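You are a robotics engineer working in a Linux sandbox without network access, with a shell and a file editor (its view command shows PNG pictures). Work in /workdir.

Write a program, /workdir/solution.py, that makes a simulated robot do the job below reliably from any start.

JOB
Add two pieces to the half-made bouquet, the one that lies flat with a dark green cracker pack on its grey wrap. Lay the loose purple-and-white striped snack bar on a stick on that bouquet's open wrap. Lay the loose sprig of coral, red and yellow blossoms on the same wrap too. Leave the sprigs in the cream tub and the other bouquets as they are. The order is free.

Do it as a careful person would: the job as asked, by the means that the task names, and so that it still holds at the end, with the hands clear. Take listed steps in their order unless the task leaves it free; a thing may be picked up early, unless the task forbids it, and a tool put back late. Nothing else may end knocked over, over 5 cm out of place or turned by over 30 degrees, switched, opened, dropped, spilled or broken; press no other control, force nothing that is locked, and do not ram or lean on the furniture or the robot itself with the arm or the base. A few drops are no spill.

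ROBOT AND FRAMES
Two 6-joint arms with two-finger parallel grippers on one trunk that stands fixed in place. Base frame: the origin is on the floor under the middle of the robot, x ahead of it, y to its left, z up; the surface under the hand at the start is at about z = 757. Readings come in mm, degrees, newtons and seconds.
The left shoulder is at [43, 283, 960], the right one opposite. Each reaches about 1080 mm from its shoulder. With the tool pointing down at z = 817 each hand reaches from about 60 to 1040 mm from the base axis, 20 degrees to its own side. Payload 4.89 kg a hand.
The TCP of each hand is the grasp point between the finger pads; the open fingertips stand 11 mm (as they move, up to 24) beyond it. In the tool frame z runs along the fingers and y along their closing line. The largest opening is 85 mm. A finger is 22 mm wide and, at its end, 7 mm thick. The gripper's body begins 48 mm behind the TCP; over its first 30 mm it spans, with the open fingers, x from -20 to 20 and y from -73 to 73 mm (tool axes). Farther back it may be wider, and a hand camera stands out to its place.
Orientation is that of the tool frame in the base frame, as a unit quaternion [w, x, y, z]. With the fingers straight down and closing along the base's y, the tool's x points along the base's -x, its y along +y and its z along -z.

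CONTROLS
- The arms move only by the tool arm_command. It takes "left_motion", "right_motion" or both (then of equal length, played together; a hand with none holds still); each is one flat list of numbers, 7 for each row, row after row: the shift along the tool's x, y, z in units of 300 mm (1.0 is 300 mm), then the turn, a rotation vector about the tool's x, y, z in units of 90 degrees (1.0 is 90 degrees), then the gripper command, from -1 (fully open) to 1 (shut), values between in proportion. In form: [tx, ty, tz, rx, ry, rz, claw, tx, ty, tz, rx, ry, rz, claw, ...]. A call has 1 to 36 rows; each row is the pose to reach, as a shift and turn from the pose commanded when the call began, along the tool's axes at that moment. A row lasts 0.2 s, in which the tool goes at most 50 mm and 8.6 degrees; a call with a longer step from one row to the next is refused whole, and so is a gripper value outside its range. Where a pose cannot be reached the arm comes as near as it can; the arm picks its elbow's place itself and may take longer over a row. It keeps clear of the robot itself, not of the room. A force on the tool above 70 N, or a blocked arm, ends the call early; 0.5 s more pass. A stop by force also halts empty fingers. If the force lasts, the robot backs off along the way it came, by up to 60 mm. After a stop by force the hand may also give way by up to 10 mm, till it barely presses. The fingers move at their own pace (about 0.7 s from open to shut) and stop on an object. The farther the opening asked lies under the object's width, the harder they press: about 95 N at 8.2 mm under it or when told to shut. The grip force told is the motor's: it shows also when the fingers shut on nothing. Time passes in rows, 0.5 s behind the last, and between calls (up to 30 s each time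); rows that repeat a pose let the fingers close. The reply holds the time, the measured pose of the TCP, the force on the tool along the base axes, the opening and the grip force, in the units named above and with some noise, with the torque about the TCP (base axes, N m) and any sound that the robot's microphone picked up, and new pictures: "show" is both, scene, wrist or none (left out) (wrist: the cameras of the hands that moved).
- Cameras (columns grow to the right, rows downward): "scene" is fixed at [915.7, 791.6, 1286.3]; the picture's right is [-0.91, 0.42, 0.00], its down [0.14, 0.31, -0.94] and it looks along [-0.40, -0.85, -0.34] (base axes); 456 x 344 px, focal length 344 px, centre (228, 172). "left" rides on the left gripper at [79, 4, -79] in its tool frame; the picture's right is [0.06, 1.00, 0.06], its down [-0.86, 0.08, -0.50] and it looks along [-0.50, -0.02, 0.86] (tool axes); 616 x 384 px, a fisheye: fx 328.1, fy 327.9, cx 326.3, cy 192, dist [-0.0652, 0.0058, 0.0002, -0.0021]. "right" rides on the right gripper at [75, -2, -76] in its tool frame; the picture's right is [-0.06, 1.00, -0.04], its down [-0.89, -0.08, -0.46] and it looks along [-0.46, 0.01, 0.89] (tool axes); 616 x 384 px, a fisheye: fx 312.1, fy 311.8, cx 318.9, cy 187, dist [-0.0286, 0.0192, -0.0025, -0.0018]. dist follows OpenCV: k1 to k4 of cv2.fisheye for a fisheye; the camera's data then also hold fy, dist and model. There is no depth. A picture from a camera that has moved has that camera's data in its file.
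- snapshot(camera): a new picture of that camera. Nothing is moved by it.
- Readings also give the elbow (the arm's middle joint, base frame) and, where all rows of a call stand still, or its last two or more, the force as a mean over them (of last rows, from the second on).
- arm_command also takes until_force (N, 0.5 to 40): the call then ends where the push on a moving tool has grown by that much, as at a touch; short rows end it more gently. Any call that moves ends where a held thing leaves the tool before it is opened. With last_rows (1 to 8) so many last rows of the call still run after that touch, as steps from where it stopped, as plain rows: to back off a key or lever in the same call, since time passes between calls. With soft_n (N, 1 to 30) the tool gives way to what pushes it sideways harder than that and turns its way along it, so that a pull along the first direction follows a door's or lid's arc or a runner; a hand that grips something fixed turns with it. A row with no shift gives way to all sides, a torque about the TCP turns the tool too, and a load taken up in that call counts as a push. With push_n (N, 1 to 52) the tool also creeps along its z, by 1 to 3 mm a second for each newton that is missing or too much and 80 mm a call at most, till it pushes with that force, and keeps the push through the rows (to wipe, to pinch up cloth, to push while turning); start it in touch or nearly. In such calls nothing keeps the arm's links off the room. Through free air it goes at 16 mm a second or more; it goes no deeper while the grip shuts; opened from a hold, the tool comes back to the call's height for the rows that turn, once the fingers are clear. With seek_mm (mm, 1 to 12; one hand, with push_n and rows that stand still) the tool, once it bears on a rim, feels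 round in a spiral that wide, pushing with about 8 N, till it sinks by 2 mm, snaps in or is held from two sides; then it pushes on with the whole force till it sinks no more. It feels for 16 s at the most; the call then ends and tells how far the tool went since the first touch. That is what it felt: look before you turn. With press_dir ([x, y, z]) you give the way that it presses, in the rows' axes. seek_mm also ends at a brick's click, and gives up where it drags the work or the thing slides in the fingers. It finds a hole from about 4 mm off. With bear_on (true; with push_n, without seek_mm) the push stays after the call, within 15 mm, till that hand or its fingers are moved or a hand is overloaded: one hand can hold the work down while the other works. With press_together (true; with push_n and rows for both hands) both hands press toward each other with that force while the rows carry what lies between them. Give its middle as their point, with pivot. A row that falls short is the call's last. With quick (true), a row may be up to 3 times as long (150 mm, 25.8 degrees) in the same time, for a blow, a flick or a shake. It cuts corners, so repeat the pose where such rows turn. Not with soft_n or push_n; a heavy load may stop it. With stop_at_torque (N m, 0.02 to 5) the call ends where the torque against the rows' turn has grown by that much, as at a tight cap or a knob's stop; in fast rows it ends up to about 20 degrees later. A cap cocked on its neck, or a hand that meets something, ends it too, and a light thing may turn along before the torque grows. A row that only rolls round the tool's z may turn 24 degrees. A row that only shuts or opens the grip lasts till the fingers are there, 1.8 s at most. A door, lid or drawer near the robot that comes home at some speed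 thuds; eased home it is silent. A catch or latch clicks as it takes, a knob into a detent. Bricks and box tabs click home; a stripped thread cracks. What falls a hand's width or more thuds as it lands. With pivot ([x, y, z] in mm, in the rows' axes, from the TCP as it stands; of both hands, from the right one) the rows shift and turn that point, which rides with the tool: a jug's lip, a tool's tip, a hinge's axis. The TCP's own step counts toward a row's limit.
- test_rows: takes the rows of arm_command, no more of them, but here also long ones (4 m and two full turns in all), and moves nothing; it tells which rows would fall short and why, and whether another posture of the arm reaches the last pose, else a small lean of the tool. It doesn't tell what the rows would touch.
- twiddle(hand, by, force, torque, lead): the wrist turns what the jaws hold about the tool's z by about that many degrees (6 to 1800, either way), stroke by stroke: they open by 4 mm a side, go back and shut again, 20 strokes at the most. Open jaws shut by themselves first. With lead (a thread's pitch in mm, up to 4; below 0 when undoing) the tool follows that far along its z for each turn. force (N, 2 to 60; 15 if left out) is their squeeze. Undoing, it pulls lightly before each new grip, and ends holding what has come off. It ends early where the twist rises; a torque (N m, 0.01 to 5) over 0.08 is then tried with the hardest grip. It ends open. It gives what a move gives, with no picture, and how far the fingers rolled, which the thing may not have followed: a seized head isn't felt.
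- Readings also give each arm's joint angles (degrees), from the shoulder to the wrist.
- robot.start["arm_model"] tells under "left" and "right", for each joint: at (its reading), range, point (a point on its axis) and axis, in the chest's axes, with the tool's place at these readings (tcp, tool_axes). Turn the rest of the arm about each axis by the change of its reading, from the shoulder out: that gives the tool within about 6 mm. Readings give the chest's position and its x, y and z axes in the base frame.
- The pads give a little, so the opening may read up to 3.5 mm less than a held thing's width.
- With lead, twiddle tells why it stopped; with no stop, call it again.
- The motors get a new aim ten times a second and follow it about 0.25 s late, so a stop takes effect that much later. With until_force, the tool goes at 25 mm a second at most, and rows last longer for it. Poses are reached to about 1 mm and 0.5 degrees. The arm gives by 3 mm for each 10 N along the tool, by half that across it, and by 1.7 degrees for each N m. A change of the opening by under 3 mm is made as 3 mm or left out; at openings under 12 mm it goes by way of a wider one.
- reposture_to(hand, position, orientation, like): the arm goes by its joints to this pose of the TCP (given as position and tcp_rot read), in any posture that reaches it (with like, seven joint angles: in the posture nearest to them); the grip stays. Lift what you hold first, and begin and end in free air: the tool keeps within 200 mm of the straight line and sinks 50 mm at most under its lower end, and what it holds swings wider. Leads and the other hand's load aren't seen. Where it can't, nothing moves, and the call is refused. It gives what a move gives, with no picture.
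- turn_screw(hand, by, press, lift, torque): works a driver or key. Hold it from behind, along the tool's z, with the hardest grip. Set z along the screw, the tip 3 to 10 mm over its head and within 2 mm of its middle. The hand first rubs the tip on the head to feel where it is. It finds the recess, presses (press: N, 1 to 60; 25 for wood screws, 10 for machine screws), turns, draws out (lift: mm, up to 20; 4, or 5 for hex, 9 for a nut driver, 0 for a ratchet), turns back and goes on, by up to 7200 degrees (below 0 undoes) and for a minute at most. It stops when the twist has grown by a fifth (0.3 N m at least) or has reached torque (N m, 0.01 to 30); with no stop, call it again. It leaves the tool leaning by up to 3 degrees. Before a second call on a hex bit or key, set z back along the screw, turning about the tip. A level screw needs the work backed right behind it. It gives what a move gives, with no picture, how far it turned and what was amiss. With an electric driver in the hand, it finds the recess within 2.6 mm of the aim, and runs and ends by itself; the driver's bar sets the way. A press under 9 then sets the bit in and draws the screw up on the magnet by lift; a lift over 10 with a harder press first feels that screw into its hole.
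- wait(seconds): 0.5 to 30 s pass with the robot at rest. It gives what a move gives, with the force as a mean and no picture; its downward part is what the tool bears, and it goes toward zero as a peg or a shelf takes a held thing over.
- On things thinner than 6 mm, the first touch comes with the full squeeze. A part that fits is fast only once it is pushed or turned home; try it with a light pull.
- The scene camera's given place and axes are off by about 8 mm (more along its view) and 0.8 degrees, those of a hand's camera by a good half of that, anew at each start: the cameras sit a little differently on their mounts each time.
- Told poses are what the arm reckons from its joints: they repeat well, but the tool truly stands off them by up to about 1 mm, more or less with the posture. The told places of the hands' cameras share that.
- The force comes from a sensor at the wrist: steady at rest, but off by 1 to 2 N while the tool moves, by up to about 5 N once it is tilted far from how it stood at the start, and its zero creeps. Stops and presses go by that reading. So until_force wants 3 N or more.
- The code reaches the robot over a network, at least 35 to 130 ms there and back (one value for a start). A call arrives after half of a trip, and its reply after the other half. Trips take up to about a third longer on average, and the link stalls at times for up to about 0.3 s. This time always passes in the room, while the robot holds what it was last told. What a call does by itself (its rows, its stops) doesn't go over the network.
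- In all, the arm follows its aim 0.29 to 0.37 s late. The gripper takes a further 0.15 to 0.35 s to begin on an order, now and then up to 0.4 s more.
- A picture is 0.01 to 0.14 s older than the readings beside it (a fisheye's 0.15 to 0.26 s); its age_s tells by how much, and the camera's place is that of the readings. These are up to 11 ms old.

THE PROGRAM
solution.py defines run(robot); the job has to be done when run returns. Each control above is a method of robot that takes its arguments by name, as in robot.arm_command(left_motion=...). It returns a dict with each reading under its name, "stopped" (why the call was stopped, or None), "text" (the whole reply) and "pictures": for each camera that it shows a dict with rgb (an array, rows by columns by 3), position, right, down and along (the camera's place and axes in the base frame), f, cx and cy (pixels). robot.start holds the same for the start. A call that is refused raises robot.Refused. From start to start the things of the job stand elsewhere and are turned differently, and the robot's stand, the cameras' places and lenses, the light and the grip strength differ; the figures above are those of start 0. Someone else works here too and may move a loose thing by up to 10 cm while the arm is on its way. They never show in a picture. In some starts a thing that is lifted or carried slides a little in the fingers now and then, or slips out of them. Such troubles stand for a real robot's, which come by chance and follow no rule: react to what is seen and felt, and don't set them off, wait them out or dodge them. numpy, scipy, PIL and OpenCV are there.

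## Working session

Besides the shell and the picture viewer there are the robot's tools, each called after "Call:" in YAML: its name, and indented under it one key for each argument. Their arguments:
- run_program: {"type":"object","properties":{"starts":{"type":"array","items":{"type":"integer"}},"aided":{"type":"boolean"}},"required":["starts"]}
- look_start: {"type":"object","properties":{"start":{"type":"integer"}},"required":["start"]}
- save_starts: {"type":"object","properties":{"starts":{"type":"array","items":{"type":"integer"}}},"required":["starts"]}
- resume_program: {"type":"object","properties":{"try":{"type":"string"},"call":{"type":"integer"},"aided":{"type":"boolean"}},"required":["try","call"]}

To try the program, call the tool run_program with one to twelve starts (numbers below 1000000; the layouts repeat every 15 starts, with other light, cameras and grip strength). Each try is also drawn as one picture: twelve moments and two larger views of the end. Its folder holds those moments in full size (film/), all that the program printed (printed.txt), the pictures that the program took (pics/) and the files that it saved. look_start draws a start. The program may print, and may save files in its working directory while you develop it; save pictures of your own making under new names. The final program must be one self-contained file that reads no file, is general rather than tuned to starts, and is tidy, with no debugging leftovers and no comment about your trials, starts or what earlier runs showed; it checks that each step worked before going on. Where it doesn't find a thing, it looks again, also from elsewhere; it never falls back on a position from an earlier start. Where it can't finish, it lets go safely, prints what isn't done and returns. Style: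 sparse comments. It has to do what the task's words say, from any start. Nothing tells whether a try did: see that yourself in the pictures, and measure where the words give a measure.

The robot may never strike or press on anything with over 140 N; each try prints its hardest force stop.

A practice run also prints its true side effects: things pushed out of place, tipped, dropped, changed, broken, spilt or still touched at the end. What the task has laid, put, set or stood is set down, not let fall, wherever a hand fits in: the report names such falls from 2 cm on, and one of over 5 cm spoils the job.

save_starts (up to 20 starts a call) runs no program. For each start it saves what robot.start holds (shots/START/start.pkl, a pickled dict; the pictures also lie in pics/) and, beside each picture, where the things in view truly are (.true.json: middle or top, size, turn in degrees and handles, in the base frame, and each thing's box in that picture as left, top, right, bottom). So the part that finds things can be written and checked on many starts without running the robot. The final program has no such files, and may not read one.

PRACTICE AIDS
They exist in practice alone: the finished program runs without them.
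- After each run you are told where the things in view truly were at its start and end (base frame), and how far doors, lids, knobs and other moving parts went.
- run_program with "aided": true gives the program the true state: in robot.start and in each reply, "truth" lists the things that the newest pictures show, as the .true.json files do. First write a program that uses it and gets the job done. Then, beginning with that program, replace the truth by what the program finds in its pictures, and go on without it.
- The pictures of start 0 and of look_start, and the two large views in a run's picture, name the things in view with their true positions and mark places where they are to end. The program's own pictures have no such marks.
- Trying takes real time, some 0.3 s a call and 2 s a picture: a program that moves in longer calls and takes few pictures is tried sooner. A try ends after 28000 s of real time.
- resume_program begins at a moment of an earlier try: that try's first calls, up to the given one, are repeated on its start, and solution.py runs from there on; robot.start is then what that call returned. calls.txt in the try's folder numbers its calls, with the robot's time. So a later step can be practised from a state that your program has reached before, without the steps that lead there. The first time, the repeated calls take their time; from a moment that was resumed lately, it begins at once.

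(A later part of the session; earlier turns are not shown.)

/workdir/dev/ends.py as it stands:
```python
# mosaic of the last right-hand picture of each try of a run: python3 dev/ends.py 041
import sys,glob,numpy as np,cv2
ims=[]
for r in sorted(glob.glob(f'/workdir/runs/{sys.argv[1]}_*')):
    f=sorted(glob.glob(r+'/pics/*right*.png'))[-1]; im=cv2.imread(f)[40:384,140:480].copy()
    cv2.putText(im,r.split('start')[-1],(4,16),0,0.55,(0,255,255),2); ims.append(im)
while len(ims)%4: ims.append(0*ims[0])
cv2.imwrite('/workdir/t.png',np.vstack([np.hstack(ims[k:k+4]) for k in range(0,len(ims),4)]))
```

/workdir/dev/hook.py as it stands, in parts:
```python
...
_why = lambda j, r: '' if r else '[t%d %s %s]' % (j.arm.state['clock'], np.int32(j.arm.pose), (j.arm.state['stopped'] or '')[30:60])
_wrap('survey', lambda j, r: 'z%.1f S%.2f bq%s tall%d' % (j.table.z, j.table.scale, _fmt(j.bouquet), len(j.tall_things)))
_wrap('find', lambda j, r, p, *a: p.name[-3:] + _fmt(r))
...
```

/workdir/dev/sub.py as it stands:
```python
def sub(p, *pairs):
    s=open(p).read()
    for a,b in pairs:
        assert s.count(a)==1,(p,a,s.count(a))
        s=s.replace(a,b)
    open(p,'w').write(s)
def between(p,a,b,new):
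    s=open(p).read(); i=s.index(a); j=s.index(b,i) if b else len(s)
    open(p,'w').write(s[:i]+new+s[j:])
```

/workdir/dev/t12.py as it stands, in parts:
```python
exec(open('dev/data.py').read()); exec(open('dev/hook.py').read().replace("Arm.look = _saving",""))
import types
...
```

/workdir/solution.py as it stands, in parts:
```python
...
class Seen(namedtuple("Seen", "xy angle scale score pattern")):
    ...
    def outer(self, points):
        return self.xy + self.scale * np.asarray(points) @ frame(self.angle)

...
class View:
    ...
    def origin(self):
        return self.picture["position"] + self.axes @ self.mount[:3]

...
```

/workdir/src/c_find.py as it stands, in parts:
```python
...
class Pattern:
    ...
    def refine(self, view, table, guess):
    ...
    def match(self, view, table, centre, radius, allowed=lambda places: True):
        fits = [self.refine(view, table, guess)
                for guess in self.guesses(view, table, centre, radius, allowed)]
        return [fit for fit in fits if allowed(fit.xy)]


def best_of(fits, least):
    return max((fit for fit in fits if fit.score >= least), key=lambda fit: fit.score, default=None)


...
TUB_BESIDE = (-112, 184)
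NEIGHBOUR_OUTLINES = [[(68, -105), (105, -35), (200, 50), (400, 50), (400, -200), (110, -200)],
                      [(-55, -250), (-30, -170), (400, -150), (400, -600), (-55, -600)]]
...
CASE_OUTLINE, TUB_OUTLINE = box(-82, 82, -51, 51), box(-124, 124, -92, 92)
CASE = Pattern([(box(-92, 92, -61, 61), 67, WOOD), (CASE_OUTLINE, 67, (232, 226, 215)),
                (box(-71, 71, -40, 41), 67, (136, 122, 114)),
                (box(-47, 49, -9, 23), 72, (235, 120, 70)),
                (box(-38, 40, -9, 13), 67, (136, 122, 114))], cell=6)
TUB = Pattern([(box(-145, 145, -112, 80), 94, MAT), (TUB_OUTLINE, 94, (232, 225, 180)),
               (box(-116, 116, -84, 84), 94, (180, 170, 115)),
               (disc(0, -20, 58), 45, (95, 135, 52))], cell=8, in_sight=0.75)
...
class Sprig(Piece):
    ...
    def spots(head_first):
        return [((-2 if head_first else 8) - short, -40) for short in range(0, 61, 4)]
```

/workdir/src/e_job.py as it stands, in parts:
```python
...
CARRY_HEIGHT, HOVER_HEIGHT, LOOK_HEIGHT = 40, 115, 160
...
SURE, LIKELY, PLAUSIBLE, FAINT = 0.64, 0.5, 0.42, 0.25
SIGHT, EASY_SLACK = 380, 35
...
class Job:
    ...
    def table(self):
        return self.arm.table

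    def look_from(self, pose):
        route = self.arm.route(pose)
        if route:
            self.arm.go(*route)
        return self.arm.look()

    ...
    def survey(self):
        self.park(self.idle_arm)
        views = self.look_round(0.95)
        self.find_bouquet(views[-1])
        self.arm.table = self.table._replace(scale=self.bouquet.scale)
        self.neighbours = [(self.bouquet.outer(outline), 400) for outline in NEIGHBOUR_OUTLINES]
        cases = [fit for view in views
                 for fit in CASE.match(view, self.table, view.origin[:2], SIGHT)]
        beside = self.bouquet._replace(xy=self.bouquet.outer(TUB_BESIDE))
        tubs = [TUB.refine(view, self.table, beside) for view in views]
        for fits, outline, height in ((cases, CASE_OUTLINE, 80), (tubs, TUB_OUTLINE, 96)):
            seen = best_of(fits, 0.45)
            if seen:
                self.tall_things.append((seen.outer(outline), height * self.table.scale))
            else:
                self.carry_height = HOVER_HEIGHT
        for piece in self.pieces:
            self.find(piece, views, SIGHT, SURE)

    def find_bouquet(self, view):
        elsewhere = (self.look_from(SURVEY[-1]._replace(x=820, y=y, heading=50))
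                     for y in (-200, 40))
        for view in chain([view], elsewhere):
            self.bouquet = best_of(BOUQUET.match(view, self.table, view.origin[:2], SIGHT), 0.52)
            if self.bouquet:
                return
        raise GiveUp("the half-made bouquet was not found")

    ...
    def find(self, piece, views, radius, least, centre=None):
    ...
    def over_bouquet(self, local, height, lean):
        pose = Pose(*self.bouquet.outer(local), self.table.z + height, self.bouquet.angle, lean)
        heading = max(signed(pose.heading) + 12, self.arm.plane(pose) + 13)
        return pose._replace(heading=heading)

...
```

View /workdir/t.png

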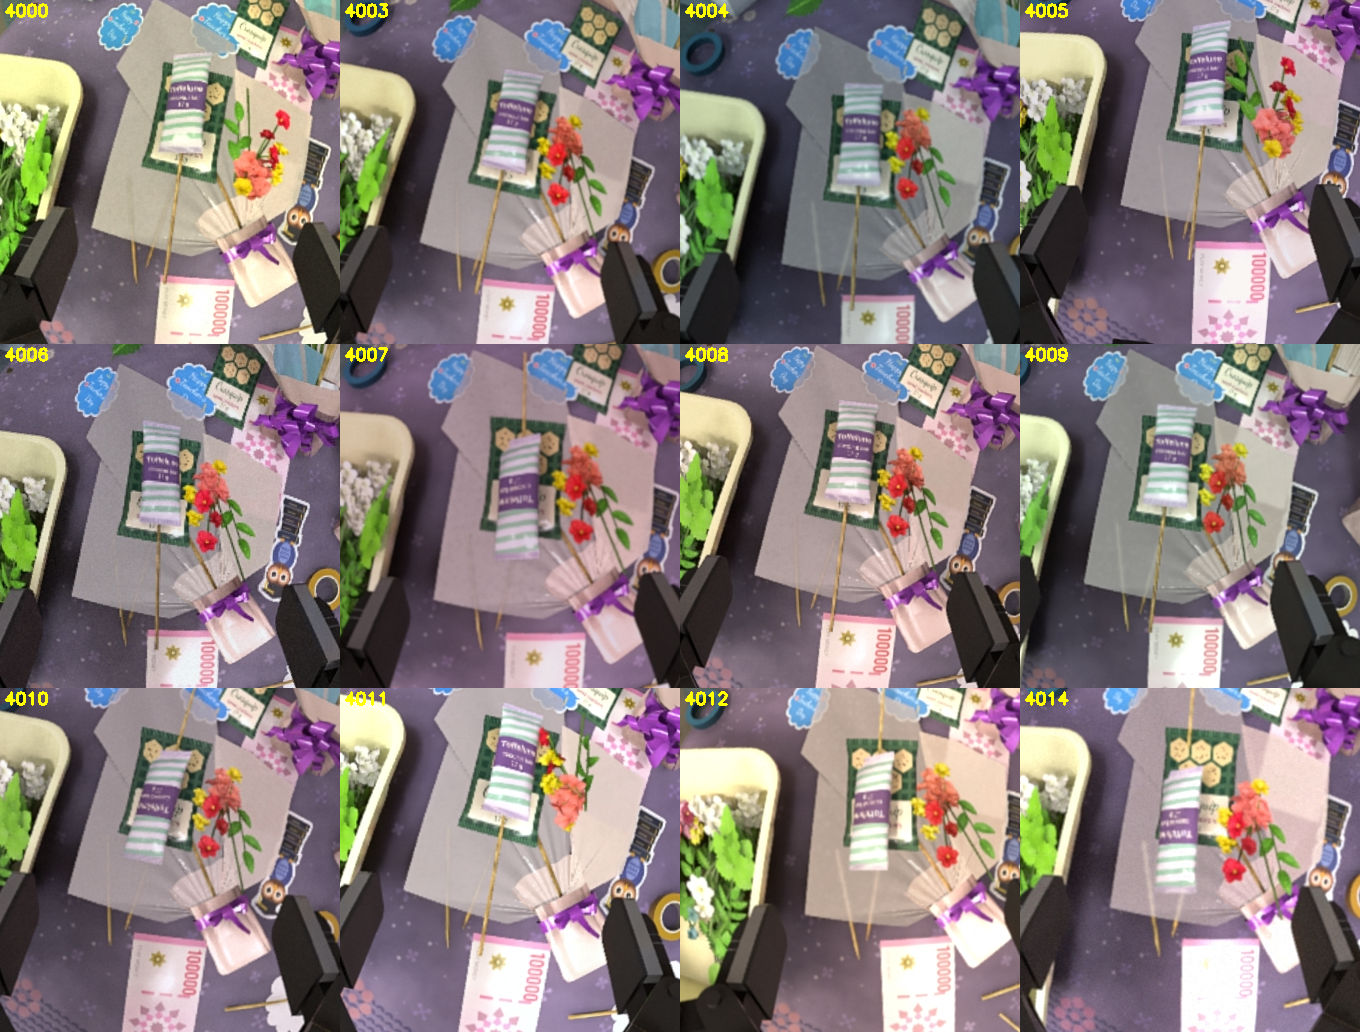

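```bash
cd /workdir && python3 - <<'EOF'
exec(open('dev/sub.py').read())
between('src/e_job.py','        self.neighbours = [(self.bouquet.outer(outline), 400)','    def find_bouquet','''        self.find_tall_things(views)
        for piece in self.pieces:
            self.find(piece, views, SIGHT, SURE)

    def find_tall_things(self, views):
        """If the case or the tub is not seen, pieces are carried high enough to clear both."""
        self.neighbours = [(self.bouquet.outer(outline), 400) for outline in NEIGHBOUR_OUTLINES]
        cases = [fit for view in views
                 for fit in CASE.match(view, self.table, view.origin[:2], SIGHT)]
        over_tub = self.look_from(self.over_bouquet(np.add(TUB_BESIDE, (-70, -20)), 280, 30))
        beside = self.bouquet._replace(xy=self.bouquet.outer(TUB_BESIDE))
        tubs = [TUB.refine(view, self.table, beside) for view in (*views, over_tub)]
        for fits, outline, height in ((cases, CASE_OUTLINE, 80), (tubs, TUB_OUTLINE, 96)):
            seen = best_of(fits, 0.45)
            if seen:
                self.tall_things.append((seen.outer(outline), height * self.table.scale))
            else:
                self.carry_height = HOVER_HEIGHT

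''')
sub('src/c_find.py',('(-2 if head_first else 8)','(-2 if head_first else 2)'))
sub('dev/hook.py',("len(j.tall_things)))","len(j.tall_things)) + str([np.int32(o.mean(0)).tolist() for o, h in j.tall_things]))"))
EOF
cat src/*.py > /tmp/final.py; python3 - <<'EOF'
import ast,re
src=open('/tmp/final.py').read(); t=ast.parse(src)
names=set()
for n in ast.walk(t):
    if isinstance(n,(ast.Import,ast.ImportFrom)): names|={a.asname or a.name for a in n.names}
    if isinstance(n,(ast.FunctionDef,ast.ClassDef)): names.add(n.name)
    if isinstance(n,ast.Name) and isinstance(n.ctx,ast.Store): names.add(n.id)
    if isinstance(n,ast.Attribute) and isinstance(n.ctx,ast.Store): names.add(n.attr)
print('used once:',[n for n in names if len(re.findall(r'\b'+n+r'\b',src))<2]); print(len(src.splitlines()),[i for i,l in enumerate(src.splitlines(),1) if len(l)>100])
EOF
cat src/*.py dev/hook.py > solution.py
```

```text
used once: []
1070 []
```

Call:
run_program:
  starts: [5004,5003,5006,5007,5019,5000]

```text
start 5004: the program ran to its end; ended at 427 s after 283 calls; force stops 0; side effects: none; picture: runs/042_start5004/film.png
truly, at the start (base frame, mm): coconut bar on a stick middle [515.0, 134.0, 778.0], turned -158.0 degrees; half-made bouquet middle [1050.0, 67.0, 793.0], turned -22.0 degrees; coral blossom sprig middle [400.0, -62.0, 784.0], turned 159.0 degrees; orange carrying handle middle [610.0, -214.0, 842.0], turned to -0.0 degrees (shut 0.0, open 95.0); craft case lid middle [600.0, -211.0, 830.0], turned to -0.0 degrees (shut 0.0, open 112.0); orange clasp middle [545.0, -195.0, 814.0], turned to -0.0 degrees (shut 0.0, open 80.0); craft case middle [598.0, -210.0, 796.0], turned -106.0 degrees; beige film offcut middle [712.0, -178.0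, 770.0], its own corners [[701.0, -165.0, 770.0], [709.0, -195.0, 770.0], [722.0, -192.0, 770.0], [715.0, -161.0, 770.0]], 100% lying open; card trimming middle [721.0, -151.0, 772.0], turned 73.0 degrees; pink film offcut middle [719.0, -211.0, 770.0], its own corners [[711.0, -204.0, 770.0], [716.0, -221.0, 770.0], [727.0, -219.0, 770.0], [723.0, -201.0, 770.0]], 100% lying open; card trimming middle [739.0, -136.0, 772.0], turned 37.0 degrees; cream film offcut middle [724.0, -251.0, 770.0], its own corners [[715.0, -235.0, 770.0], [723.0, -269.0, 770.0], [732.0, -267.0, 770.0], [724.0, -233.0, 770.0]], 100% lying open; card trimming middle [745.0, -191.0, 773.0], turned 1.0 degrees; card trimming middle [751.0, -160.0, 772.0], turned -45.0 degrees; green film offcut middle [754.0, -167.0, 770.0], its own corners [[733.0, -150.0, 771.0], [748.0, -193.0, 770.0], [775.0, -185.0, 771.0], [760.0, -140.0, 770.0]], 100% lying open; card trimming middle [739.0, -239.0, 772.0], turned -9.0 degrees
truly, at the end (base frame, mm): coconut bar on a stick middle [1056.0, 106.0, 804.0], turned 126.0 degrees; half-made bouquet middle [1054.0, 72.0, 793.0], turned -26.0 degrees; coral blossom sprig middle [1059.0, 15.0, 797.0], turned 17.0 degrees; card trimming middle [739.0, -136.0, 772.0], turned 37.0 degrees; pink play banknote middle [885.0, -52.0, 770.0], its own corners [[800.0, -72.0, 770.0], [841.0, -128.0, 770.0], [971.0, -33.0, 770.0], [930.0, 23.0, 770.0]], 100% lying open; card trimming middle [751.0, -160.0, 772.0], turned -45.0 degrees; card trimming middle [721.0, -151.0, 772.0], turned 73.0 degrees; green film offcut middle [754.0, -167.0, 770.0], its own corners [[733.0, -150.0, 771.0], [748.0, -193.0, 770.0], [775.0, -185.0, 771.0], [760.0, -140.0, 770.0]], 100%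 lying open; card trimming middle [739.0, -176.0, 772.0], turned -14.0 degrees; card trimming middle [745.0, -191.0, 773.0], turned 1.0 degrees; beige film offcut middle [712.0, -178.0, 770.0], its own corners [[701.0, -165.0, 770.0], [709.0, -195.0, 770.0], [722.0, -192.0, 770.0], [715.0, -161.0, 770.0]], 100% lying open; orange carrying handle middle [610.0, -214.0, 842.0], turned to -0.0 degrees (shut 0.0, open 95.0); lobed leaf sprig middle [871.0, 151.0, 824.0], turned 11.0 degrees; card trimming middle [734.0, -214.0, 772.0], turned -16.0 degrees; card trimming middle [761.0, -228.0, 774.0], turned 5.0 degrees; pink film offcut middle [719.0, -211.0, 770.0], its own corners [[711.0, -204.0, 770.0], [716.0, -221.0, 770.0], [727.0, -219.0, 770.0], [723.0, -201.0, 770.0]], 100% lying open
truly, parts that move: orange carrying handle turns from 0 (shut) to 95 (open) degrees: -0 at the start, -0 to -0 on the way, -0 at the end; craft case lid turns from 0 (shut) to 112 (open) degrees: -0 at the start, -0 to -0 on the way, -0 at the end; orange clasp turns from 0 (shut) to 80 (open) degrees: -0 at the start, -0 to -0 on the way, -0 at the end
bar(535 81 a-68 s1.08) rig(401 -66 a-8 s0.89) z769.6 S1.01 bq(1052 66 a24 s0.66) tall2[[599, -211], [868, 185]]
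bar(535 80 a-68 s1.08) aim(h111 l48 rev0) touch8.7 touch0.0 bar(536 81 a-66 s0.95) grip[t64 [535  81 794 111  47]  the held thing left the tool;] 32mm 0N => [-458  230]
bar(534 80 a-68 s1.08) aim(h111 l42 rev14) touch14.5 touch-0.0 bar(497 116 a-71 s0.43)B grip[t90 [540  67 766 111  42] ] 60mm 0N => [-478  277]
bar(498 117 a-71 s1.05) aim(h108 l48 rev0) touch8.6 touch-0.1 bar(500 119 a-69 s0.95) grip 40mm 21N bring[t126 [451  37 809  57  48] : the held thing left the tool] 33mm 0N => -
bar(388 66 a-116 s1.07) bar(388 67 a-117 s1.06) aim(h62 l48 rev0) touch8.7 touch0.1 bar(387 67 a-116 s0.88) grip 40mm 22N bring[t165 [981  23 841  36  48] : the held thing left the tool] 33mm 0N => -
rig(402 -64 a-8 s0.92) aim(h171 l48 rev8) touch0.0 rig(402 -64 a-9 s0.85) grip 26mm 28N bq(1053 67 a24 s0.71) bring 26mm 25N downF40 downT21 rig(1043 23 a-140 s0.87) bq(1053 67 a26 s0.64) => [-27 -34]
bar(968 18 a-129 s0.96) bar(968 19 a-130 s0.94) aim(h49 l48 rev0) touch23.1 touch17.3 bar(964 26 a-134 s0.82) grip[t268 [967  19 788  49  48] ] 26mm 0N => [-97   3]
bar(965 26 a-132 s0.97) aim(h47 l48 rev0) touch21.7 touch13.2 bar(963 28 a-135 s0.81) grip[t302 [965  26 787  47  48]  the held thing left the tool;] 27mm 0N => [-97   5]
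bar(955 41 a-130 s0.97) bar(954 39 a-131 s0.96) aim(h48 l48 rev0) touch20.1 touch7.4 bar(961 35 a-119 s0.60) grip 40mm 21N bring[t340 [983  26 850  38  48]  the held thing left the tool;] 33mm 0N => -
bar(944 37 a-164 s0.98) bar(944 37 a-165 s0.96) aim(h2 l42 rev14) touch28.1 touch0.6 bar(945 38 a-166 s0.65) grip 43mm 22N bqNONE bqNONE bring 41mm 20N downF40 downF20 bar(1015 69 a-137 s1.01) rig(1061 13 a-149 s0.88) bq(1047 73 a21 s0.60) => [-31   7]

start 5003: the program ran to its end; ended at 337 s after 216 calls; force stops 0; side effects: none; picture: runs/042_start5003/film.png
truly, at the start (base frame, mm): coconut bar on a stick middle [369.0, 329.0, 671.0], turned -59.0 degrees; half-made bouquet middle [901.0, -117.0, 684.0], turned -34.0 degrees; coral blossom sprig middle [325.0, 153.0, 677.0], turned 60.0 degrees; pink play banknote middle [739.0, -192.0, 665.0], its own corners [[662.0, -190.0, 664.0], [685.0, -246.0, 664.0], [816.0, -193.0, 664.0], [793.0, -137.0, 664.0]], 100% lying open; card trimming middle [597.0, -235.0, 666.0], turned 25.0 degrees; card trimming middle [603.0, -257.0, 666.0], turned -57.0 degrees; green film offcut middle [606.0, -263.0, 664.0], its own corners [[593.0, -243.0, 665.0], [594.0, -284.0, 664.0], [619.0, -284.0, 664.0], [618.0, -242.0, 664.0]], 100% lying open; lobed leaf sprig middle [773.0, -31.0, 721.0], turned -19.0 degrees; card trimming middle [579.0, -244.0, 666.0], turned 61.0 degrees; card trimming middle [590.0, -269.0, 666.0], turned -26.0 degrees; card trimming middle [593.0, -286.0, 667.0], turned 10.0 degrees; beige film offcut middle [566.0, -266.0, 664.0], its own corners [[559.0, -253.0, 664.0], [560.0, -280.0, 664.0], [573.0, -280.0, 664.0], [572.0, -252.0, 664.0]], 100% lying open; card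 trimming middle [600.0, -317.0, 667.0], turned -7.0 degrees; orange carrying handle middle [467.0, -310.0, 726.0], turned to -0.0 degrees (shut 0.0, open 95.0); card trimming middle [578.0, -301.0, 666.0], turned -28.0 degrees; card trimming middle [599.0, -319.0, 667.0], turned -80.0 degrees
truly, at the end (base frame, mm): coconut bar on a stick middle [875.0, -111.0, 689.0], turned -72.0 degrees; half-made bouquet middle [901.0, -117.0, 684.0], turned -34.0 degrees; coral blossom sprig middle [905.0, -164.0, 691.0], turned -160.0 degrees; lobed leaf sprig middle [773.0, -31.0, 721.0], turned -19.0 degrees; jasmine sprig middle [804.0, -12.0, 719.0], turned 12.0 degrees; lilac blossom sprig middle [804.0, 33.0, 712.0], turned -66.0 degrees; cream flower tub middle [767.0, 18.0, 706.0], turned -77.0 degrees; white blossom sprig middle [763.0, 47.0, 699.0], turned 47.0 degrees; long foliage bunch middle [772.0, -8.0, 683.0], turned -77.0 degrees; coconut bar bouquet middle [1066.0, -126.0, 815.0], turned -92.0 degrees; short skewer middle [812.0, -102.0, 665.0], turned -149.0 degrees; jasmine wafer bouquet middle [993.0, -271.0, 799.0], turned -117.0 degrees; short foliage bunch middle [792.0, 53.0, 679.0], turned -77.0 degrees; short skewer middle [837.0, -120.0, 665.0], turned -170.0 degrees; pink play banknote middle [739.0, -192.0, 665.0], its own corners [[662.0, -190.0, 664.0], [685.0, -246.0, 664.0], [816.0, -193.0, 664.0], [793.0, -137.0, 664.0]], 100% lying open; cream wafer bouquet middle [1064.0, -303.0, 806.0], turned -93.0 degrees
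truly, parts that move: orange carrying handle turns from 0 (shut) to 95 (open) degrees: -0 at the start, -0 to -0 on the way, -0 at the end; craft case lid turns from 0 (shut) to 112 (open) degrees: -0 at the start, -0 to -0 on the way, -0 at the end; orange clasp turns from 0 (shut) to 80 (open) degrees: -0 at the start, -0 to -0 on the way, -0 at the end
bar(412 354 a31 s1.11) rig(323 152 a-109 s0.92) z665.4 S0.88 bq(901 -118 a13 s0.82) tall2[[460, -301], [766, 16]]
aimN[t26 [711 -16 945  36  29] ] <left z665.7> bar(411 355 a31 s1.12) aim(h211 l30 rev0) touch6.7 touch-1.4 bar(411 355 a30 s1.02) grip 35mm 31N downT2 bar(449 30 a31 s1.08) <right z665.4> => [-457  285]
bar(448 31 a31 s1.10) aim(h211 l30 rev0) touch7.0 touch-1.0 bar(449 31 a29 s0.98) grip 35mm 29N bring[t153 [ 449 -101  704  207   30]  the held thing left the tool;] 24mm 0N => -
bar(449 -12 a34 s0.97) bar(451 -15 a32 s0.93) aim(h44 l30 nat0) touch6.1 touch-1.1 bar(449 -13 a30 s0.51) grip 38mm 31N bring[t194 [ 560 -123  740   27   29]  the held thing left the tool;] 28mm 0N => -
bar(517 -105 a30 s0.83) bar(517 -106 a30 s0.90) aim(h30 l30 nat0) touch6.0 touch-1.0 bar(517 -107 a28 s0.59) grip 35mm 31N bq(900 -116 a13 s0.84) bring 35mm 31N downF41 downF17 bar(922 -98 a26 s0.95) bq(900 -117 a13 s0.80) => [30 14]
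rig(321 153 a-108 s0.93) aim(h251 l30 nat8) touch-0.8 rig(321 152 a-109 s0.86) grip 27mm 23N bq(900 -116 a12 s0.81) bring 27mm 17N downF27 downF14 bar(923 -96 a14 s0.95) rig(904 -160 a33 s0.82) bq(900 -117 a13 s0.76) => [ -6 -48]

start 5006: the program ran to its end; ended at 322 s after 192 calls; force stops 0; side effects: none; picture: runs/042_start5006/film.png
truly, at the start (base frame, mm): coconut bar on a stick middle [423.0, 152.0, 699.0], turned 14.0 degrees; half-made bouquet middle [948.0, -33.0, 713.0], turned -28.0 degrees; coral blossom sprig middle [287.0, 41.0, 705.0], turned 75.0 degrees; torn carton flap middle [740.0, 348.0, 694.0], turned -71.0 degrees; piece of cardboard middle [795.0, 273.0, 694.0], turned -89.0 degrees; card trimming middle [649.0, -190.0, 695.0], turned 32.0 degrees; card trimming middle [632.0, -202.0, 694.0], turned 67.0 degrees; sealed wafer carton middle [776.0, 453.0, 761.0], turned -109.0 degrees; orange carrying handle middle [525.0, -301.0, 759.0], turned to -0.0 degrees (shut 0.0, open 95.0); card trimming middle [658.0, -213.0, 694.0], turned -51.0 degrees; green film offcut middle [661.0, -220.0, 693.0], its own corners [[644.0, -201.0, 694.0], [652.0, -242.0, 692.0], [677.0, -238.0, 693.0], [669.0, -196.0, 692.0]], 100% lying open; card trimming middle [646.0, -226.0, 694.0], turned -20.0 degrees; beige film offcut middle [621.0, -226.0, 692.0], its own corners [[612.0, -213.0, 692.0], [617.0, -241.0, 692.0], [630.0, -239.0, 692.0], [625.0, -211.0, 692.0]], 100% lying open; card trimming middle [650.0, -240.0, 695.0], turned -4.0 degrees; craft case lid middle [518.0, -294.0, 749.0], turned to -0.0 degrees (shut 0.0, open 112.0); pink film offcut middle [625.0, -256.0, 692.0], its own corners [[619.0, -249.0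, 692.0], [621.0, -265.0, 692.0], [631.0, -264.0, 692.0], [629.0, -248.0, 692.0]], 100% lying open
truly, at the end (base frame, mm): coconut bar on a stick middle [920.0, -30.0, 718.0], turned -60.0 degrees; half-made bouquet middle [949.0, -32.0, 713.0], turned -29.0 degrees; coral blossom sprig middle [954.0, -67.0, 718.0], turned -169.0 degrees; lobed leaf sprig middle [806.0, 41.0, 751.0], turned -13.0 degrees; jasmine sprig middle [836.0, 64.0, 749.0], turned 19.0 degrees; cream flower tub middle [794.0, 90.0, 736.0], turned -70.0 degrees; lilac blossom sprig middle [830.0, 111.0, 742.0], turned -59.0 degrees; long foliage bunch middle [802.0, 64.0, 712.0], turned -71.0 degrees; pink play banknote middle [790.0, -129.0, 693.0], its own corners [[711.0, -136.0, 692.0], [741.0, -192.0, 692.0], [869.0, -121.0, 692.0], [839.0, -66.0, 692.0]], 100% lying open; short skewer middle [854.0, -28.0, 694.0], turned -142.0 degrees; jasmine wafer bouquet middle [1061.0, -181.0, 832.0], turned -110.0 degrees; short skewer middle [880.0, -41.0, 694.0], turned -165.0 degrees; white blossom sprig middle [787.0, 120.0, 729.0], turned 53.0 degrees; coconut bar bouquet middle [1119.0, -22.0, 849.0], turned -85.0 degrees; short foliage bunch middle [815.0, 130.0, 707.0], turned -70.0 degrees; greeting topper on a stick middle [865.0, -227.0, 694.0], turned -23.0 degrees
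truly, parts that move: orange carrying handle turns from 0 (shut) to 95 (open) degrees: -0 at the start, -0 to -0 on the way, -0 at the end; craft case lid turns from 0 (shut) to 112 (open) degrees: -0 at the start, -0 to -0 on the way, -0 at the end; orange clasp turns from 0 (shut) to 80 (open) degrees: -0 at the start, -0 to -0 on the way, -0 at the end
bar(410 201 a104 s1.10) rig(286 42 a-93 s0.89) z692.7 S0.91 bq(948 -33 a20 s0.79) tall2[[517, -293], [792, 88]]
bar(410 200 a104 s0.98) aim(h104 l30 nat0) touch-0.4 touch-0.2 barN grip[t57 [411 200 688 104  29] ] 60mm 0N => -
bar(467 211 a83 s1.06) bar(466 211 a84 s0.91) aim(h84 l30 nat0) touch7.2 touch-0.1 bar(469 209 a85 s0.52) grip 36mm 23N bring[t93 [803 -79 762  32  29] : the held thing left the tool] 26mm 0N => -
bar(737 -90 a27 s0.83) bar(737 -90 a26 s0.99) aim(h26 l30 nat0) touch7.2 touch0.2 bar(735 -89 a-154 s0.62) grip 36mm 23N bq(947 -33 a19 s0.83) bring 36mm 24N downF40 downF19 bar(966 -8 a31 s0.99) bq(946 -34 a20 s0.76) => [30 18]
rig(284 41 a-92 s0.92) aim(h267 l30 nat8) touch-0.1 rig(284 41 a-91 s0.81) grip 24mm 16N bring[t217 [ 728 -112  759   32   29] : the held thing left the tool] 15mm 20N downF41 downT-0 => -
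rig(295 5 a-107 s0.94) rig(295 5 a-107 s0.93) aim(h252 l30 nat8) touch-0.2 rig(296 5 a-106 s0.85) grip 24mm 23N bq(946 -34 a19 s0.76) bring 24mm 24N downF27 downF14 bar(965 -5 a24 s0.91) rig(954 -67 a23 s0.85) bq(945 -32 a18 s0.67) => [ -3 -39]

start 5007: the program ran to its end; ended at 211 s after 125 calls; force stops 0; side effects: none; picture: runs/042_start5007/film.png
truly, at the start (base frame, mm): coconut bar on a stick middle [393.0, 409.0, 686.0], turned 157.0 degrees; half-made bouquet middle [867.0, 55.0, 700.0], turned -24.0 degrees; coral blossom sprig middle [365.0, -51.0, 692.0], turned -49.0 degrees; sealed wafer carton middle [665.0, 512.0, 747.0], turned -83.0 degrees; card trimming middle [586.0, -116.0, 682.0], turned 35.0 degrees; card trimming middle [597.0, -136.0, 682.0], turned -48.0 degrees; green film offcut middle [600.0, -142.0, 681.0], its own corners [[584.0, -123.0, 680.0], [591.0, -163.0, 679.0], [616.0, -160.0, 681.0], [608.0, -121.0, 687.0]], 100% lying open; orange carrying handle middle [513.0, -217.0, 741.0], turned to -0.0 degrees (shut 0.0, open 95.0); card trimming middle [569.0, -128.0, 681.0], turned 71.0 degrees; card trimming middle [585.0, -149.0, 681.0], turned -8.0 degrees; card trimming middle [590.0, -160.0, 682.0], turned -19.0 degrees; pink play banknote middle [719.0, -48.0, 680.0], its own corners [[642.0, -60.0, 680.0], [675.0, -111.0, 680.0], [795.0, -35.0, 680.0], [763.0, 16.0, 680.0]], 100% lying open; beige film offcut middle [561.0, -152.0, 680.0], its own corners [[551.0, -140.0, 679.0], [557.0, -167.0, 679.0], [570.0, -164.0, 679.0], [564.0, -137.0, 679.0]], 100% lying open; craft case lid middle [504.0, -218.0, 732.0], turned to -0.0 degrees (shut 0.0, open 112.0); card trimming middle [603.0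, -197.0, 683.0], turned 3.0 degrees; card trimming middle [579.0, -184.0, 682.0], turned -18.0 degrees
truly, at the end (base frame, mm): coconut bar on a stick middle [900.0, 93.0, 700.0], turned 119.0 degrees; half-made bouquet middle [866.0, 57.0, 700.0], turned -25.0 degrees; coral blossom sprig middle [878.0, 12.0, 707.0], turned -150.0 degrees; jasmine wafer bouquet middle [985.0, -82.0, 815.0], turned -107.0 degrees; cream wafer bouquet middle [1062.0, -101.0, 822.0], turned -83.0 degrees; coconut bar bouquet middle [1033.0, 76.0, 832.0], turned -82.0 degrees; tall cracker bouquet middle [1029.0, -233.0, 819.0], turned -99.0 degrees; lobed leaf sprig middle [724.0, 118.0, 736.0], turned -7.0 degrees; clear tape roll middle [871.0, -116.0, 685.0], turned 94.0 degrees; pink play banknote middle [719.0, -48.0, 680.0], its own corners [[642.0, -60.0, 680.0], [675.0, -111.0, 680.0], [795.0, -35.0, 680.0], [763.0, 16.0, 680.0]], 100% lying open; greeting topper on a stick middle [798.0, -139.0, 681.0], turned -20.0 degrees; jasmine sprig middle [752.0, 142.0, 735.0], turned 23.0 degrees; spare owl topper middle [889.0, -48.0, 680.0], turned 16.0 degrees; short skewer middle [802.0, 42.0, 681.0], turned -160.0 degrees; short skewer middle [776.0, 55.0, 681.0], turned -139.0 degrees; orange ribbon spool middle [801.0, -232.0, 687.0], turned 65.0 degrees
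truly, parts that move: orange carrying handle turns from 0 (shut) to 95 (open) degrees: -0 at the start, -0 to -0 on the way, -0 at the end; craft case lid turns from 0 (shut) to 112 (open) degrees: -0 at the start, -0 to -0 on the way, -0 at the end; orange clasp turns from 0 (shut) to 80 (open) degrees: -0 at the start, -0 to -0 on the way, -0 at the end
bar(374 363 a-112 s1.00) rig(363 -55 a142 s0.89) z680.5 S0.89 bq(866 55 a23 s0.79) tall2[[503, -217], [709, 163]]
bar(374 362 a-112 s1.03) aim(h67 l36 rev0) touch2.6 touch-0.1 barN grip[t62 [374 362 676  67  36] ] 60mm 0N => -
bar(390 443 a-116 s1.07) bar(390 442 a-116 s1.06) aim(h75 l30 rev0) touch7.9 touch-0.2 bar(391 442 a-113 s0.55) grip 37mm 52N bq(866 55 a23 s0.73) bring 36mm 44N downF41 downF18 bar(859 64 a-148 s0.77) bq(866 54 a23 s0.73) => [-2 12]
rig(363 -54 a143 s0.94) aim(h143 l30 nat8) touch-0.5 rig(363 -53 a143 s0.88) grip 22mm 48N bq(865 55 a22 s0.75) bring 22mm 48N downF27 downF14 bar(856 68 a-151 s0.68) rig(877 15 a43 s0.82) bq(864 56 a23 s0.65) => [ -5 -48]

start 5019: the program ran to its end; ended at 158 s after 106 calls; force stops 0; side effects: none; picture: runs/042_start5019/film.png
truly, at the start (base frame, mm): coconut bar on a stick middle [515.0, 134.0, 778.0], turned -158.0 degrees; half-made bouquet middle [1050.0, 67.0, 793.0], turned -22.0 degrees; coral blossom sprig middle [400.0, -62.0, 784.0], turned 159.0 degrees; orange carrying handle middle [610.0, -214.0, 842.0], turned to -0.0 degrees (shut 0.0, open 95.0); craft case lid middle [600.0, -211.0, 830.0], turned to -0.0 degrees (shut 0.0, open 112.0); orange clasp middle [545.0, -195.0, 814.0], turned to -0.0 degrees (shut 0.0, open 80.0); craft case middle [598.0, -210.0, 796.0], turned -106.0 degrees; white blossom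 sprig middle [857.0, 218.0, 810.0], turned 59.0 degrees; cream flower tub middle [868.0, 186.0, 818.0], turned -65.0 degrees; cream film offcut middle [724.0, -251.0, 770.0], its own corners [[715.0, -235.0, 770.0], [723.0, -269.0, 770.0], [732.0, -267.0, 770.0], [724.0, -233.0, 770.0]], 100% lying open; pink film offcut middle [719.0, -211.0, 770.0], its own corners [[711.0, -204.0, 770.0], [716.0, -221.0, 770.0], [727.0, -219.0, 770.0], [723.0, -201.0, 770.0]], 100% lying open; lobed leaf sprig middle [880.0, 135.0, 827.0], turned 10.0 degrees; beige film offcut middle [712.0, -178.0, 770.0], its own corners [[701.0, -165.0, 770.0], [709.0, -195.0, 770.0], [722.0, -192.0, 770.0], [715.0, -161.0, 770.0]], 100% lying open; card trimming middle [737.0, -264.0, 772.0], turned 85.0 degrees; card trimming middle [734.0, -214.0, 772.0], turned -16.0 degrees; card trimming middle [739.0, -239.0, 772.0], turned -9.0 degrees
truly, at the end (base frame, mm): coconut bar on a stick middle [1038.0, 108.0, 802.0], turned 131.0 degrees; half-made bouquet middle [1048.0, 73.0, 795.0], turned -21.0 degrees; coral blossom sprig middle [1038.0, 13.0, 802.0], turned -3.0 degrees; card trimming middle [739.0, -136.0, 772.0], turned 37.0 degrees; pink play banknote middle [887.0, -54.0, 770.0], its own corners [[801.0, -71.0, 770.0], [840.0, -128.0, 770.0], [973.0, -37.0, 770.0], [934.0, 20.0, 770.0]], 100% lying open; card trimming middle [751.0, -160.0, 772.0], turned -45.0 degrees; card trimming middle [721.0, -151.0, 772.0], turned 73.0 degrees; green film offcut middle [754.0, -167.0, 770.0], its own corners [[733.0, -150.0, 771.0], [748.0, -193.0, 770.0], [775.0, -185.0, 771.0], [760.0, -140.0, 770.0]], 100% lying open; card trimming middle [739.0, -176.0, 772.0], turned -14.0 degrees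; lobed leaf sprig middle [880.0, 135.0, 827.0], turned 10.0 degrees; card trimming middle [745.0, -191.0, 773.0], turned 1.0 degrees; beige film offcut middle [712.0, -178.0, 770.0], its own corners [[701.0, -165.0, 770.0], [709.0, -195.0, 770.0], [722.0, -192.0, 770.0], [715.0, -161.0, 770.0]], 100% lying open; orange carrying handle middle [610.0, -214.0, 842.0], turned to -0.0 degrees (shut 0.0, open 95.0); card trimming middle [734.0, -214.0, 772.0], turned -16.0 degrees; card trimming middle [761.0, -228.0, 774.0], turned 5.0 degrees; pink film offcut middle [719.0, -211.0, 770.0], its own corners [[711.0, -204.0, 770.0], [716.0, -221.0, 770.0], [727.0, -219.0, 770.0], [723.0, -201.0, 770.0]], 100% lying open
truly, parts that move: orange carrying handle turns from 0 (shut) to 95 (open) degrees: -0 at the start, -0 to -0 on the way, -0 at the end; craft case lid turns from 0 (shut) to 112 (open) degrees: -0 at the start, -0 to -0 on the way, -0 at the end; orange clasp turns from 0 (shut) to 80 (open) degrees: -0 at the start, -0 to -0 on the way, -0 at the end
bar(534 82 a-68 s0.96) rig(400 -65 a-8 s0.85) z770.6 S1.02 bq(1049 69 a25 s0.71) tall2[[598, -207], [867, 186]]
bar(533 81 a-68 s0.97) aim(h111 l48 rev0) touch8.1 touch-0.2 bar(534 82 a-66 s0.82) grip 40mm 33N bq(1048 70 a24 s0.74) bring 40mm 33N downF40 downF21 bar(993 70 a-140 s0.82) bq(1048 70 a25 s0.76) => [-49  22]
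rig(400 -65 a-8 s0.89) aim(h171 l42 rev8) touch-0.4 rig(400 -64 a-8 s0.82) grip 31mm 32N bq(1049 71 a23 s0.75) bring 30mm 23N downF41 downF16 bar(993 73 a-139 s0.84) rig(1040 14 a-169 s0.80) bq(1048 74 a26 s0.71) => [-34 -49]

start 5000: the program ran to its end; ended at 266 s after 188 calls; force stops 0; side effects: none; picture: runs/042_start5000/film.png
truly, at the start (base frame, mm): coconut bar on a stick middle [391.0, 332.0, 699.0], turned 122.0 degrees; half-made bouquet middle [893.0, 65.0, 713.0], turned -21.0 degrees; coral blossom sprig middle [296.0, 119.0, 705.0], turned -131.0 degrees; sealed wafer carton middle [687.0, 510.0, 760.0], turned -88.0 degrees; torn carton flap middle [662.0, 412.0, 693.0], turned -69.0 degrees; piece of cardboard middle [711.0, 348.0, 694.0], turned -83.0 degrees; card trimming middle [618.0, -120.0, 694.0], turned 38.0 degrees; card trimming middle [629.0, -141.0, 694.0], turned -44.0 degrees; card trimming middle [602.0, -133.0, 694.0], turned 74.0 degrees; green film offcut middle [632.0, -147.0, 693.0], its own corners [[613.0, -131.0, 694.0], [626.0, -170.0, 692.0], [650.0, -163.0, 695.0], [637.0, -123.0, 692.0]], 100% lying open; card trimming middle [618.0, -155.0, 694.0], turned -14.0 degrees; orange carrying handle middle [517.0, -243.0, 759.0], turned to -0.0 degrees (shut 0.0, open 95.0); card trimming middle [624.0, -168.0, 695.0], turned -1.0 degrees; beige film offcut middle [594.0, -158.0, 692.0], its own corners [[584.0, -146.0, 692.0], [592.0, -173.0, 692.0], [604.0, -170.0, 692.0], [597.0, -143.0, 692.0]], 100% lying open; card trimming middle [614.0, -189.0, 694.0], turned -16.0 degrees; pink film offcut middle [601.0, -187.0, 692.0], its own corners [[594.0, -181.0, 692.0], [598.0, -196.0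, 692.0], [608.0, -194.0, 692.0], [604.0, -178.0, 692.0]], 100% lying open
truly, at the end (base frame, mm): coconut bar on a stick middle [867.0, 65.0, 718.0], turned -59.0 degrees; half-made bouquet middle [893.0, 65.0, 713.0], turned -22.0 degrees; coral blossom sprig middle [904.0, 33.0, 718.0], turned -164.0 degrees; jasmine wafer bouquet middle [1018.0, -67.0, 829.0], turned -104.0 degrees; lobed leaf sprig middle [747.0, 122.0, 750.0], turned -4.0 degrees; pink play banknote middle [749.0, -45.0, 693.0], its own corners [[672.0, -61.0, 692.0], [708.0, -112.0, 692.0], [825.0, -30.0, 692.0], [790.0, 21.0, 692.0]], 100% lying open; cream wafer bouquet middle [1096.0, -83.0, 836.0], turned -81.0 degrees; coconut bar bouquet middle [1059.0, 93.0, 846.0], turned -79.0 degrees; greeting topper on a stick middle [832.0, -133.0, 694.0], turned -17.0 degrees; tall cracker bouquet middle [1070.0, -218.0, 833.0], turned -97.0 degrees; clear tape roll middle [896.0, -105.0, 697.0], turned -93.0 degrees; jasmine sprig middle [773.0, 147.0, 749.0], turned 25.0 degrees; short skewer middle [830.0, 47.0, 693.0], turned -157.0 degrees; short skewer middle [801.0, 60.0, 693.0], turned -136.0 degrees; spare owl topper middle [920.0, -38.0, 693.0], turned 19.0 degrees; orange ribbon spool middle [845.0, -225.0, 699.0], turned -112.0 degrees
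truly, parts that move: orange carrying handle turns from 0 (shut) to 95 (open) degrees: -0 at the start, -0 to -0 on the way, -0 at the end; craft case lid turns from 0 (shut) to 112 (open) degrees: -0 at the start, -0 to -0 on the way, -0 at the end; orange clasp turns from 0 (shut) to 80 (open) degrees: -0 at the start, -0 to -0 on the way, -0 at the end
bar(349 305 a-148 s1.11) rig(294 121 a61 s0.88) z692.7 S0.90 bq(891 64 a26 s0.82) tall2[[506, -240], [728, 165]]
aimN[t25 [680 124 971  45  29] ] <left z693.0> bar(347 306 a-148 s1.08) aim(h211 l30 nat0) touch-0.4 touch-0.4 barN grip[t82 [347 305 688 211  30] ] 60mm 0N bar(306 398 a-172 s0.92) <right z692.7> => [-418  621]
aimN[t37 [ 400 -620 1279  179    0] ] <left z693.0> bar(307 397 a-173 s1.07) aim(h186 l30 nat0) touch7.1 touch-0.6 bar(307 396 a-174 s0.74) grip 36mm 24N downT-0 bar(379 -38 a-174 s1.09) <right z692.7> => [-560  150]
bar(380 -38 a-174 s0.94) aim(h185 l30 nat0) touch7.1 touch-0.1 bar(381 -38 a-174 s0.69) grip 36mm 25N bq(891 64 a25 s0.83) bring 36mm 24N downF39 downF19 bar(909 89 a38 s0.95) bq(891 63 a27 s0.74) => [31 16]
rig(294 119 a61 s0.93) aim(h61 l30 nat8) touch-0.3 rig(293 120 a60 s0.84) grip 23mm 38N bq(891 64 a26 s0.81) bring 23mm 39N downF27 downF14 bar(909 92 a26 s0.87) rig(903 32 a28 s0.84) bq(890 64 a26 s0.67) => [ -3 -38]
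```

```bash
cd /workdir && python3 dev/ends.py 042
```

```text
(no output)
```

View /workdir/t.png

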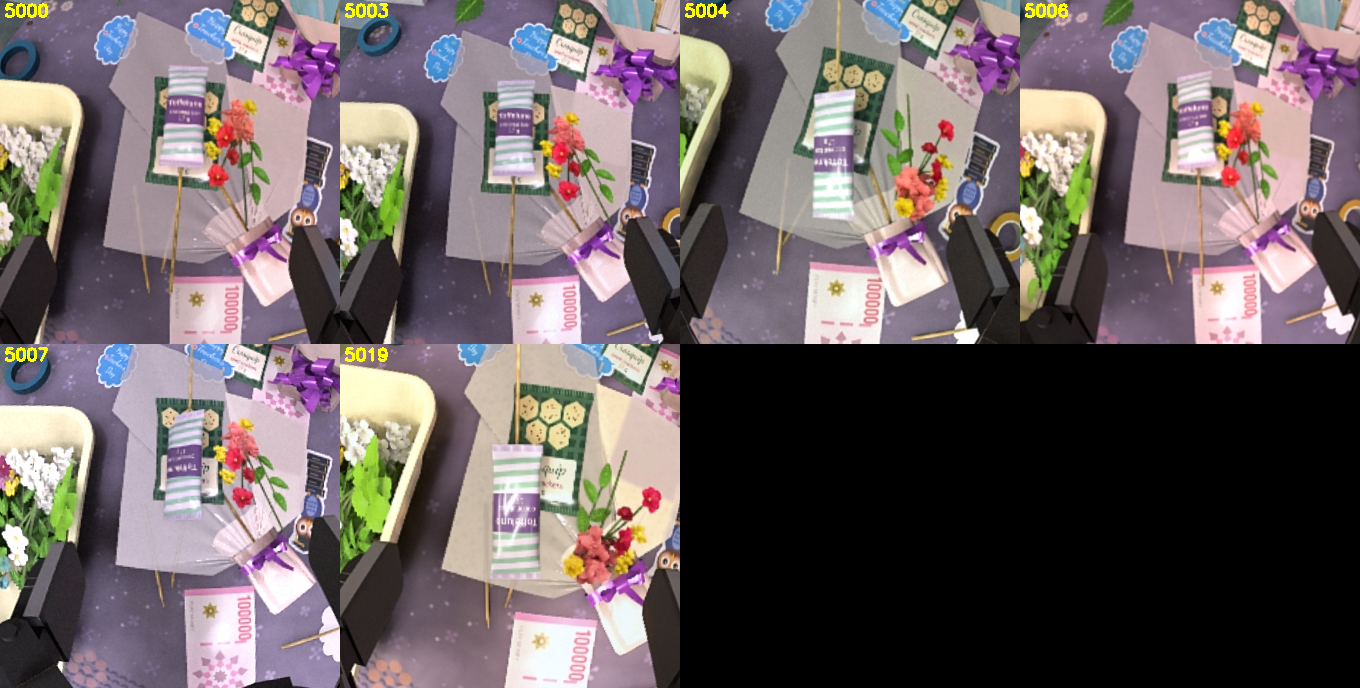

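```bash
cd /workdir && ls && wc -l src/*.py && grep -n "core" src/*.py
```

```text
dev
m_right.png
m_scene.png
pics
runs
shots
solution.py
src
start0
summ.py
t.png
   68 src/a_head.py
  101 src/b_eye.py
  230 src/c_find.py
  221 src/d_arm.py
  450 src/e_job.py
 1070 total
src/a_head.py:25:class Seen(namedtuple("Seen", "xy angle scale score pattern")):
src/c_find.py:41:    def score(self, view, table, seen):
src/c_find.py:61:        angles, scores = np.arange(0, 360, 12), []
src/c_find.py:67:            scores.append(self.likeness(self.tones, sums[..., :3], sums[..., 3],
src/c_find.py:71:        best = np.where(wanted, np.max(scores, 0), -1)
src/c_find.py:76:            angle = angles[np.argmax([score[row, column] for score in scores])]
src/c_find.py:86:        fit = minimize(lambda change: -self.score(view, table, moved(change)), simplex[0],
src/c_find.py:89:        return moved(fit.x)._replace(score=-fit.fun)
src/c_find.py:98:    return max((fit for fit in fits if fit.score >= least), key=lambda fit: fit.score, default=None)
src/c_find.py:181:    core = [(35, 0), (-35, 0)]
src/c_find.py:190:                score = fit.score + 0.6 * max(sticks) - handicap
src/c_find.py:191:                yield ways[np.argmax(sticks)]._replace(score=score)
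src/c_find.py:209:    core = [(0, 0), (20, 0)]
src/e_job.py:105:                and (fit.score > 0.52 or np.linalg.norm(fit.xy - self.bouquet.xy) < 20)]
src/e_job.py:145:        return depth_in(WRAP_OUTLINE, self.bouquet.inner(piece.seen.outer(piece.core))).min() > 20
```

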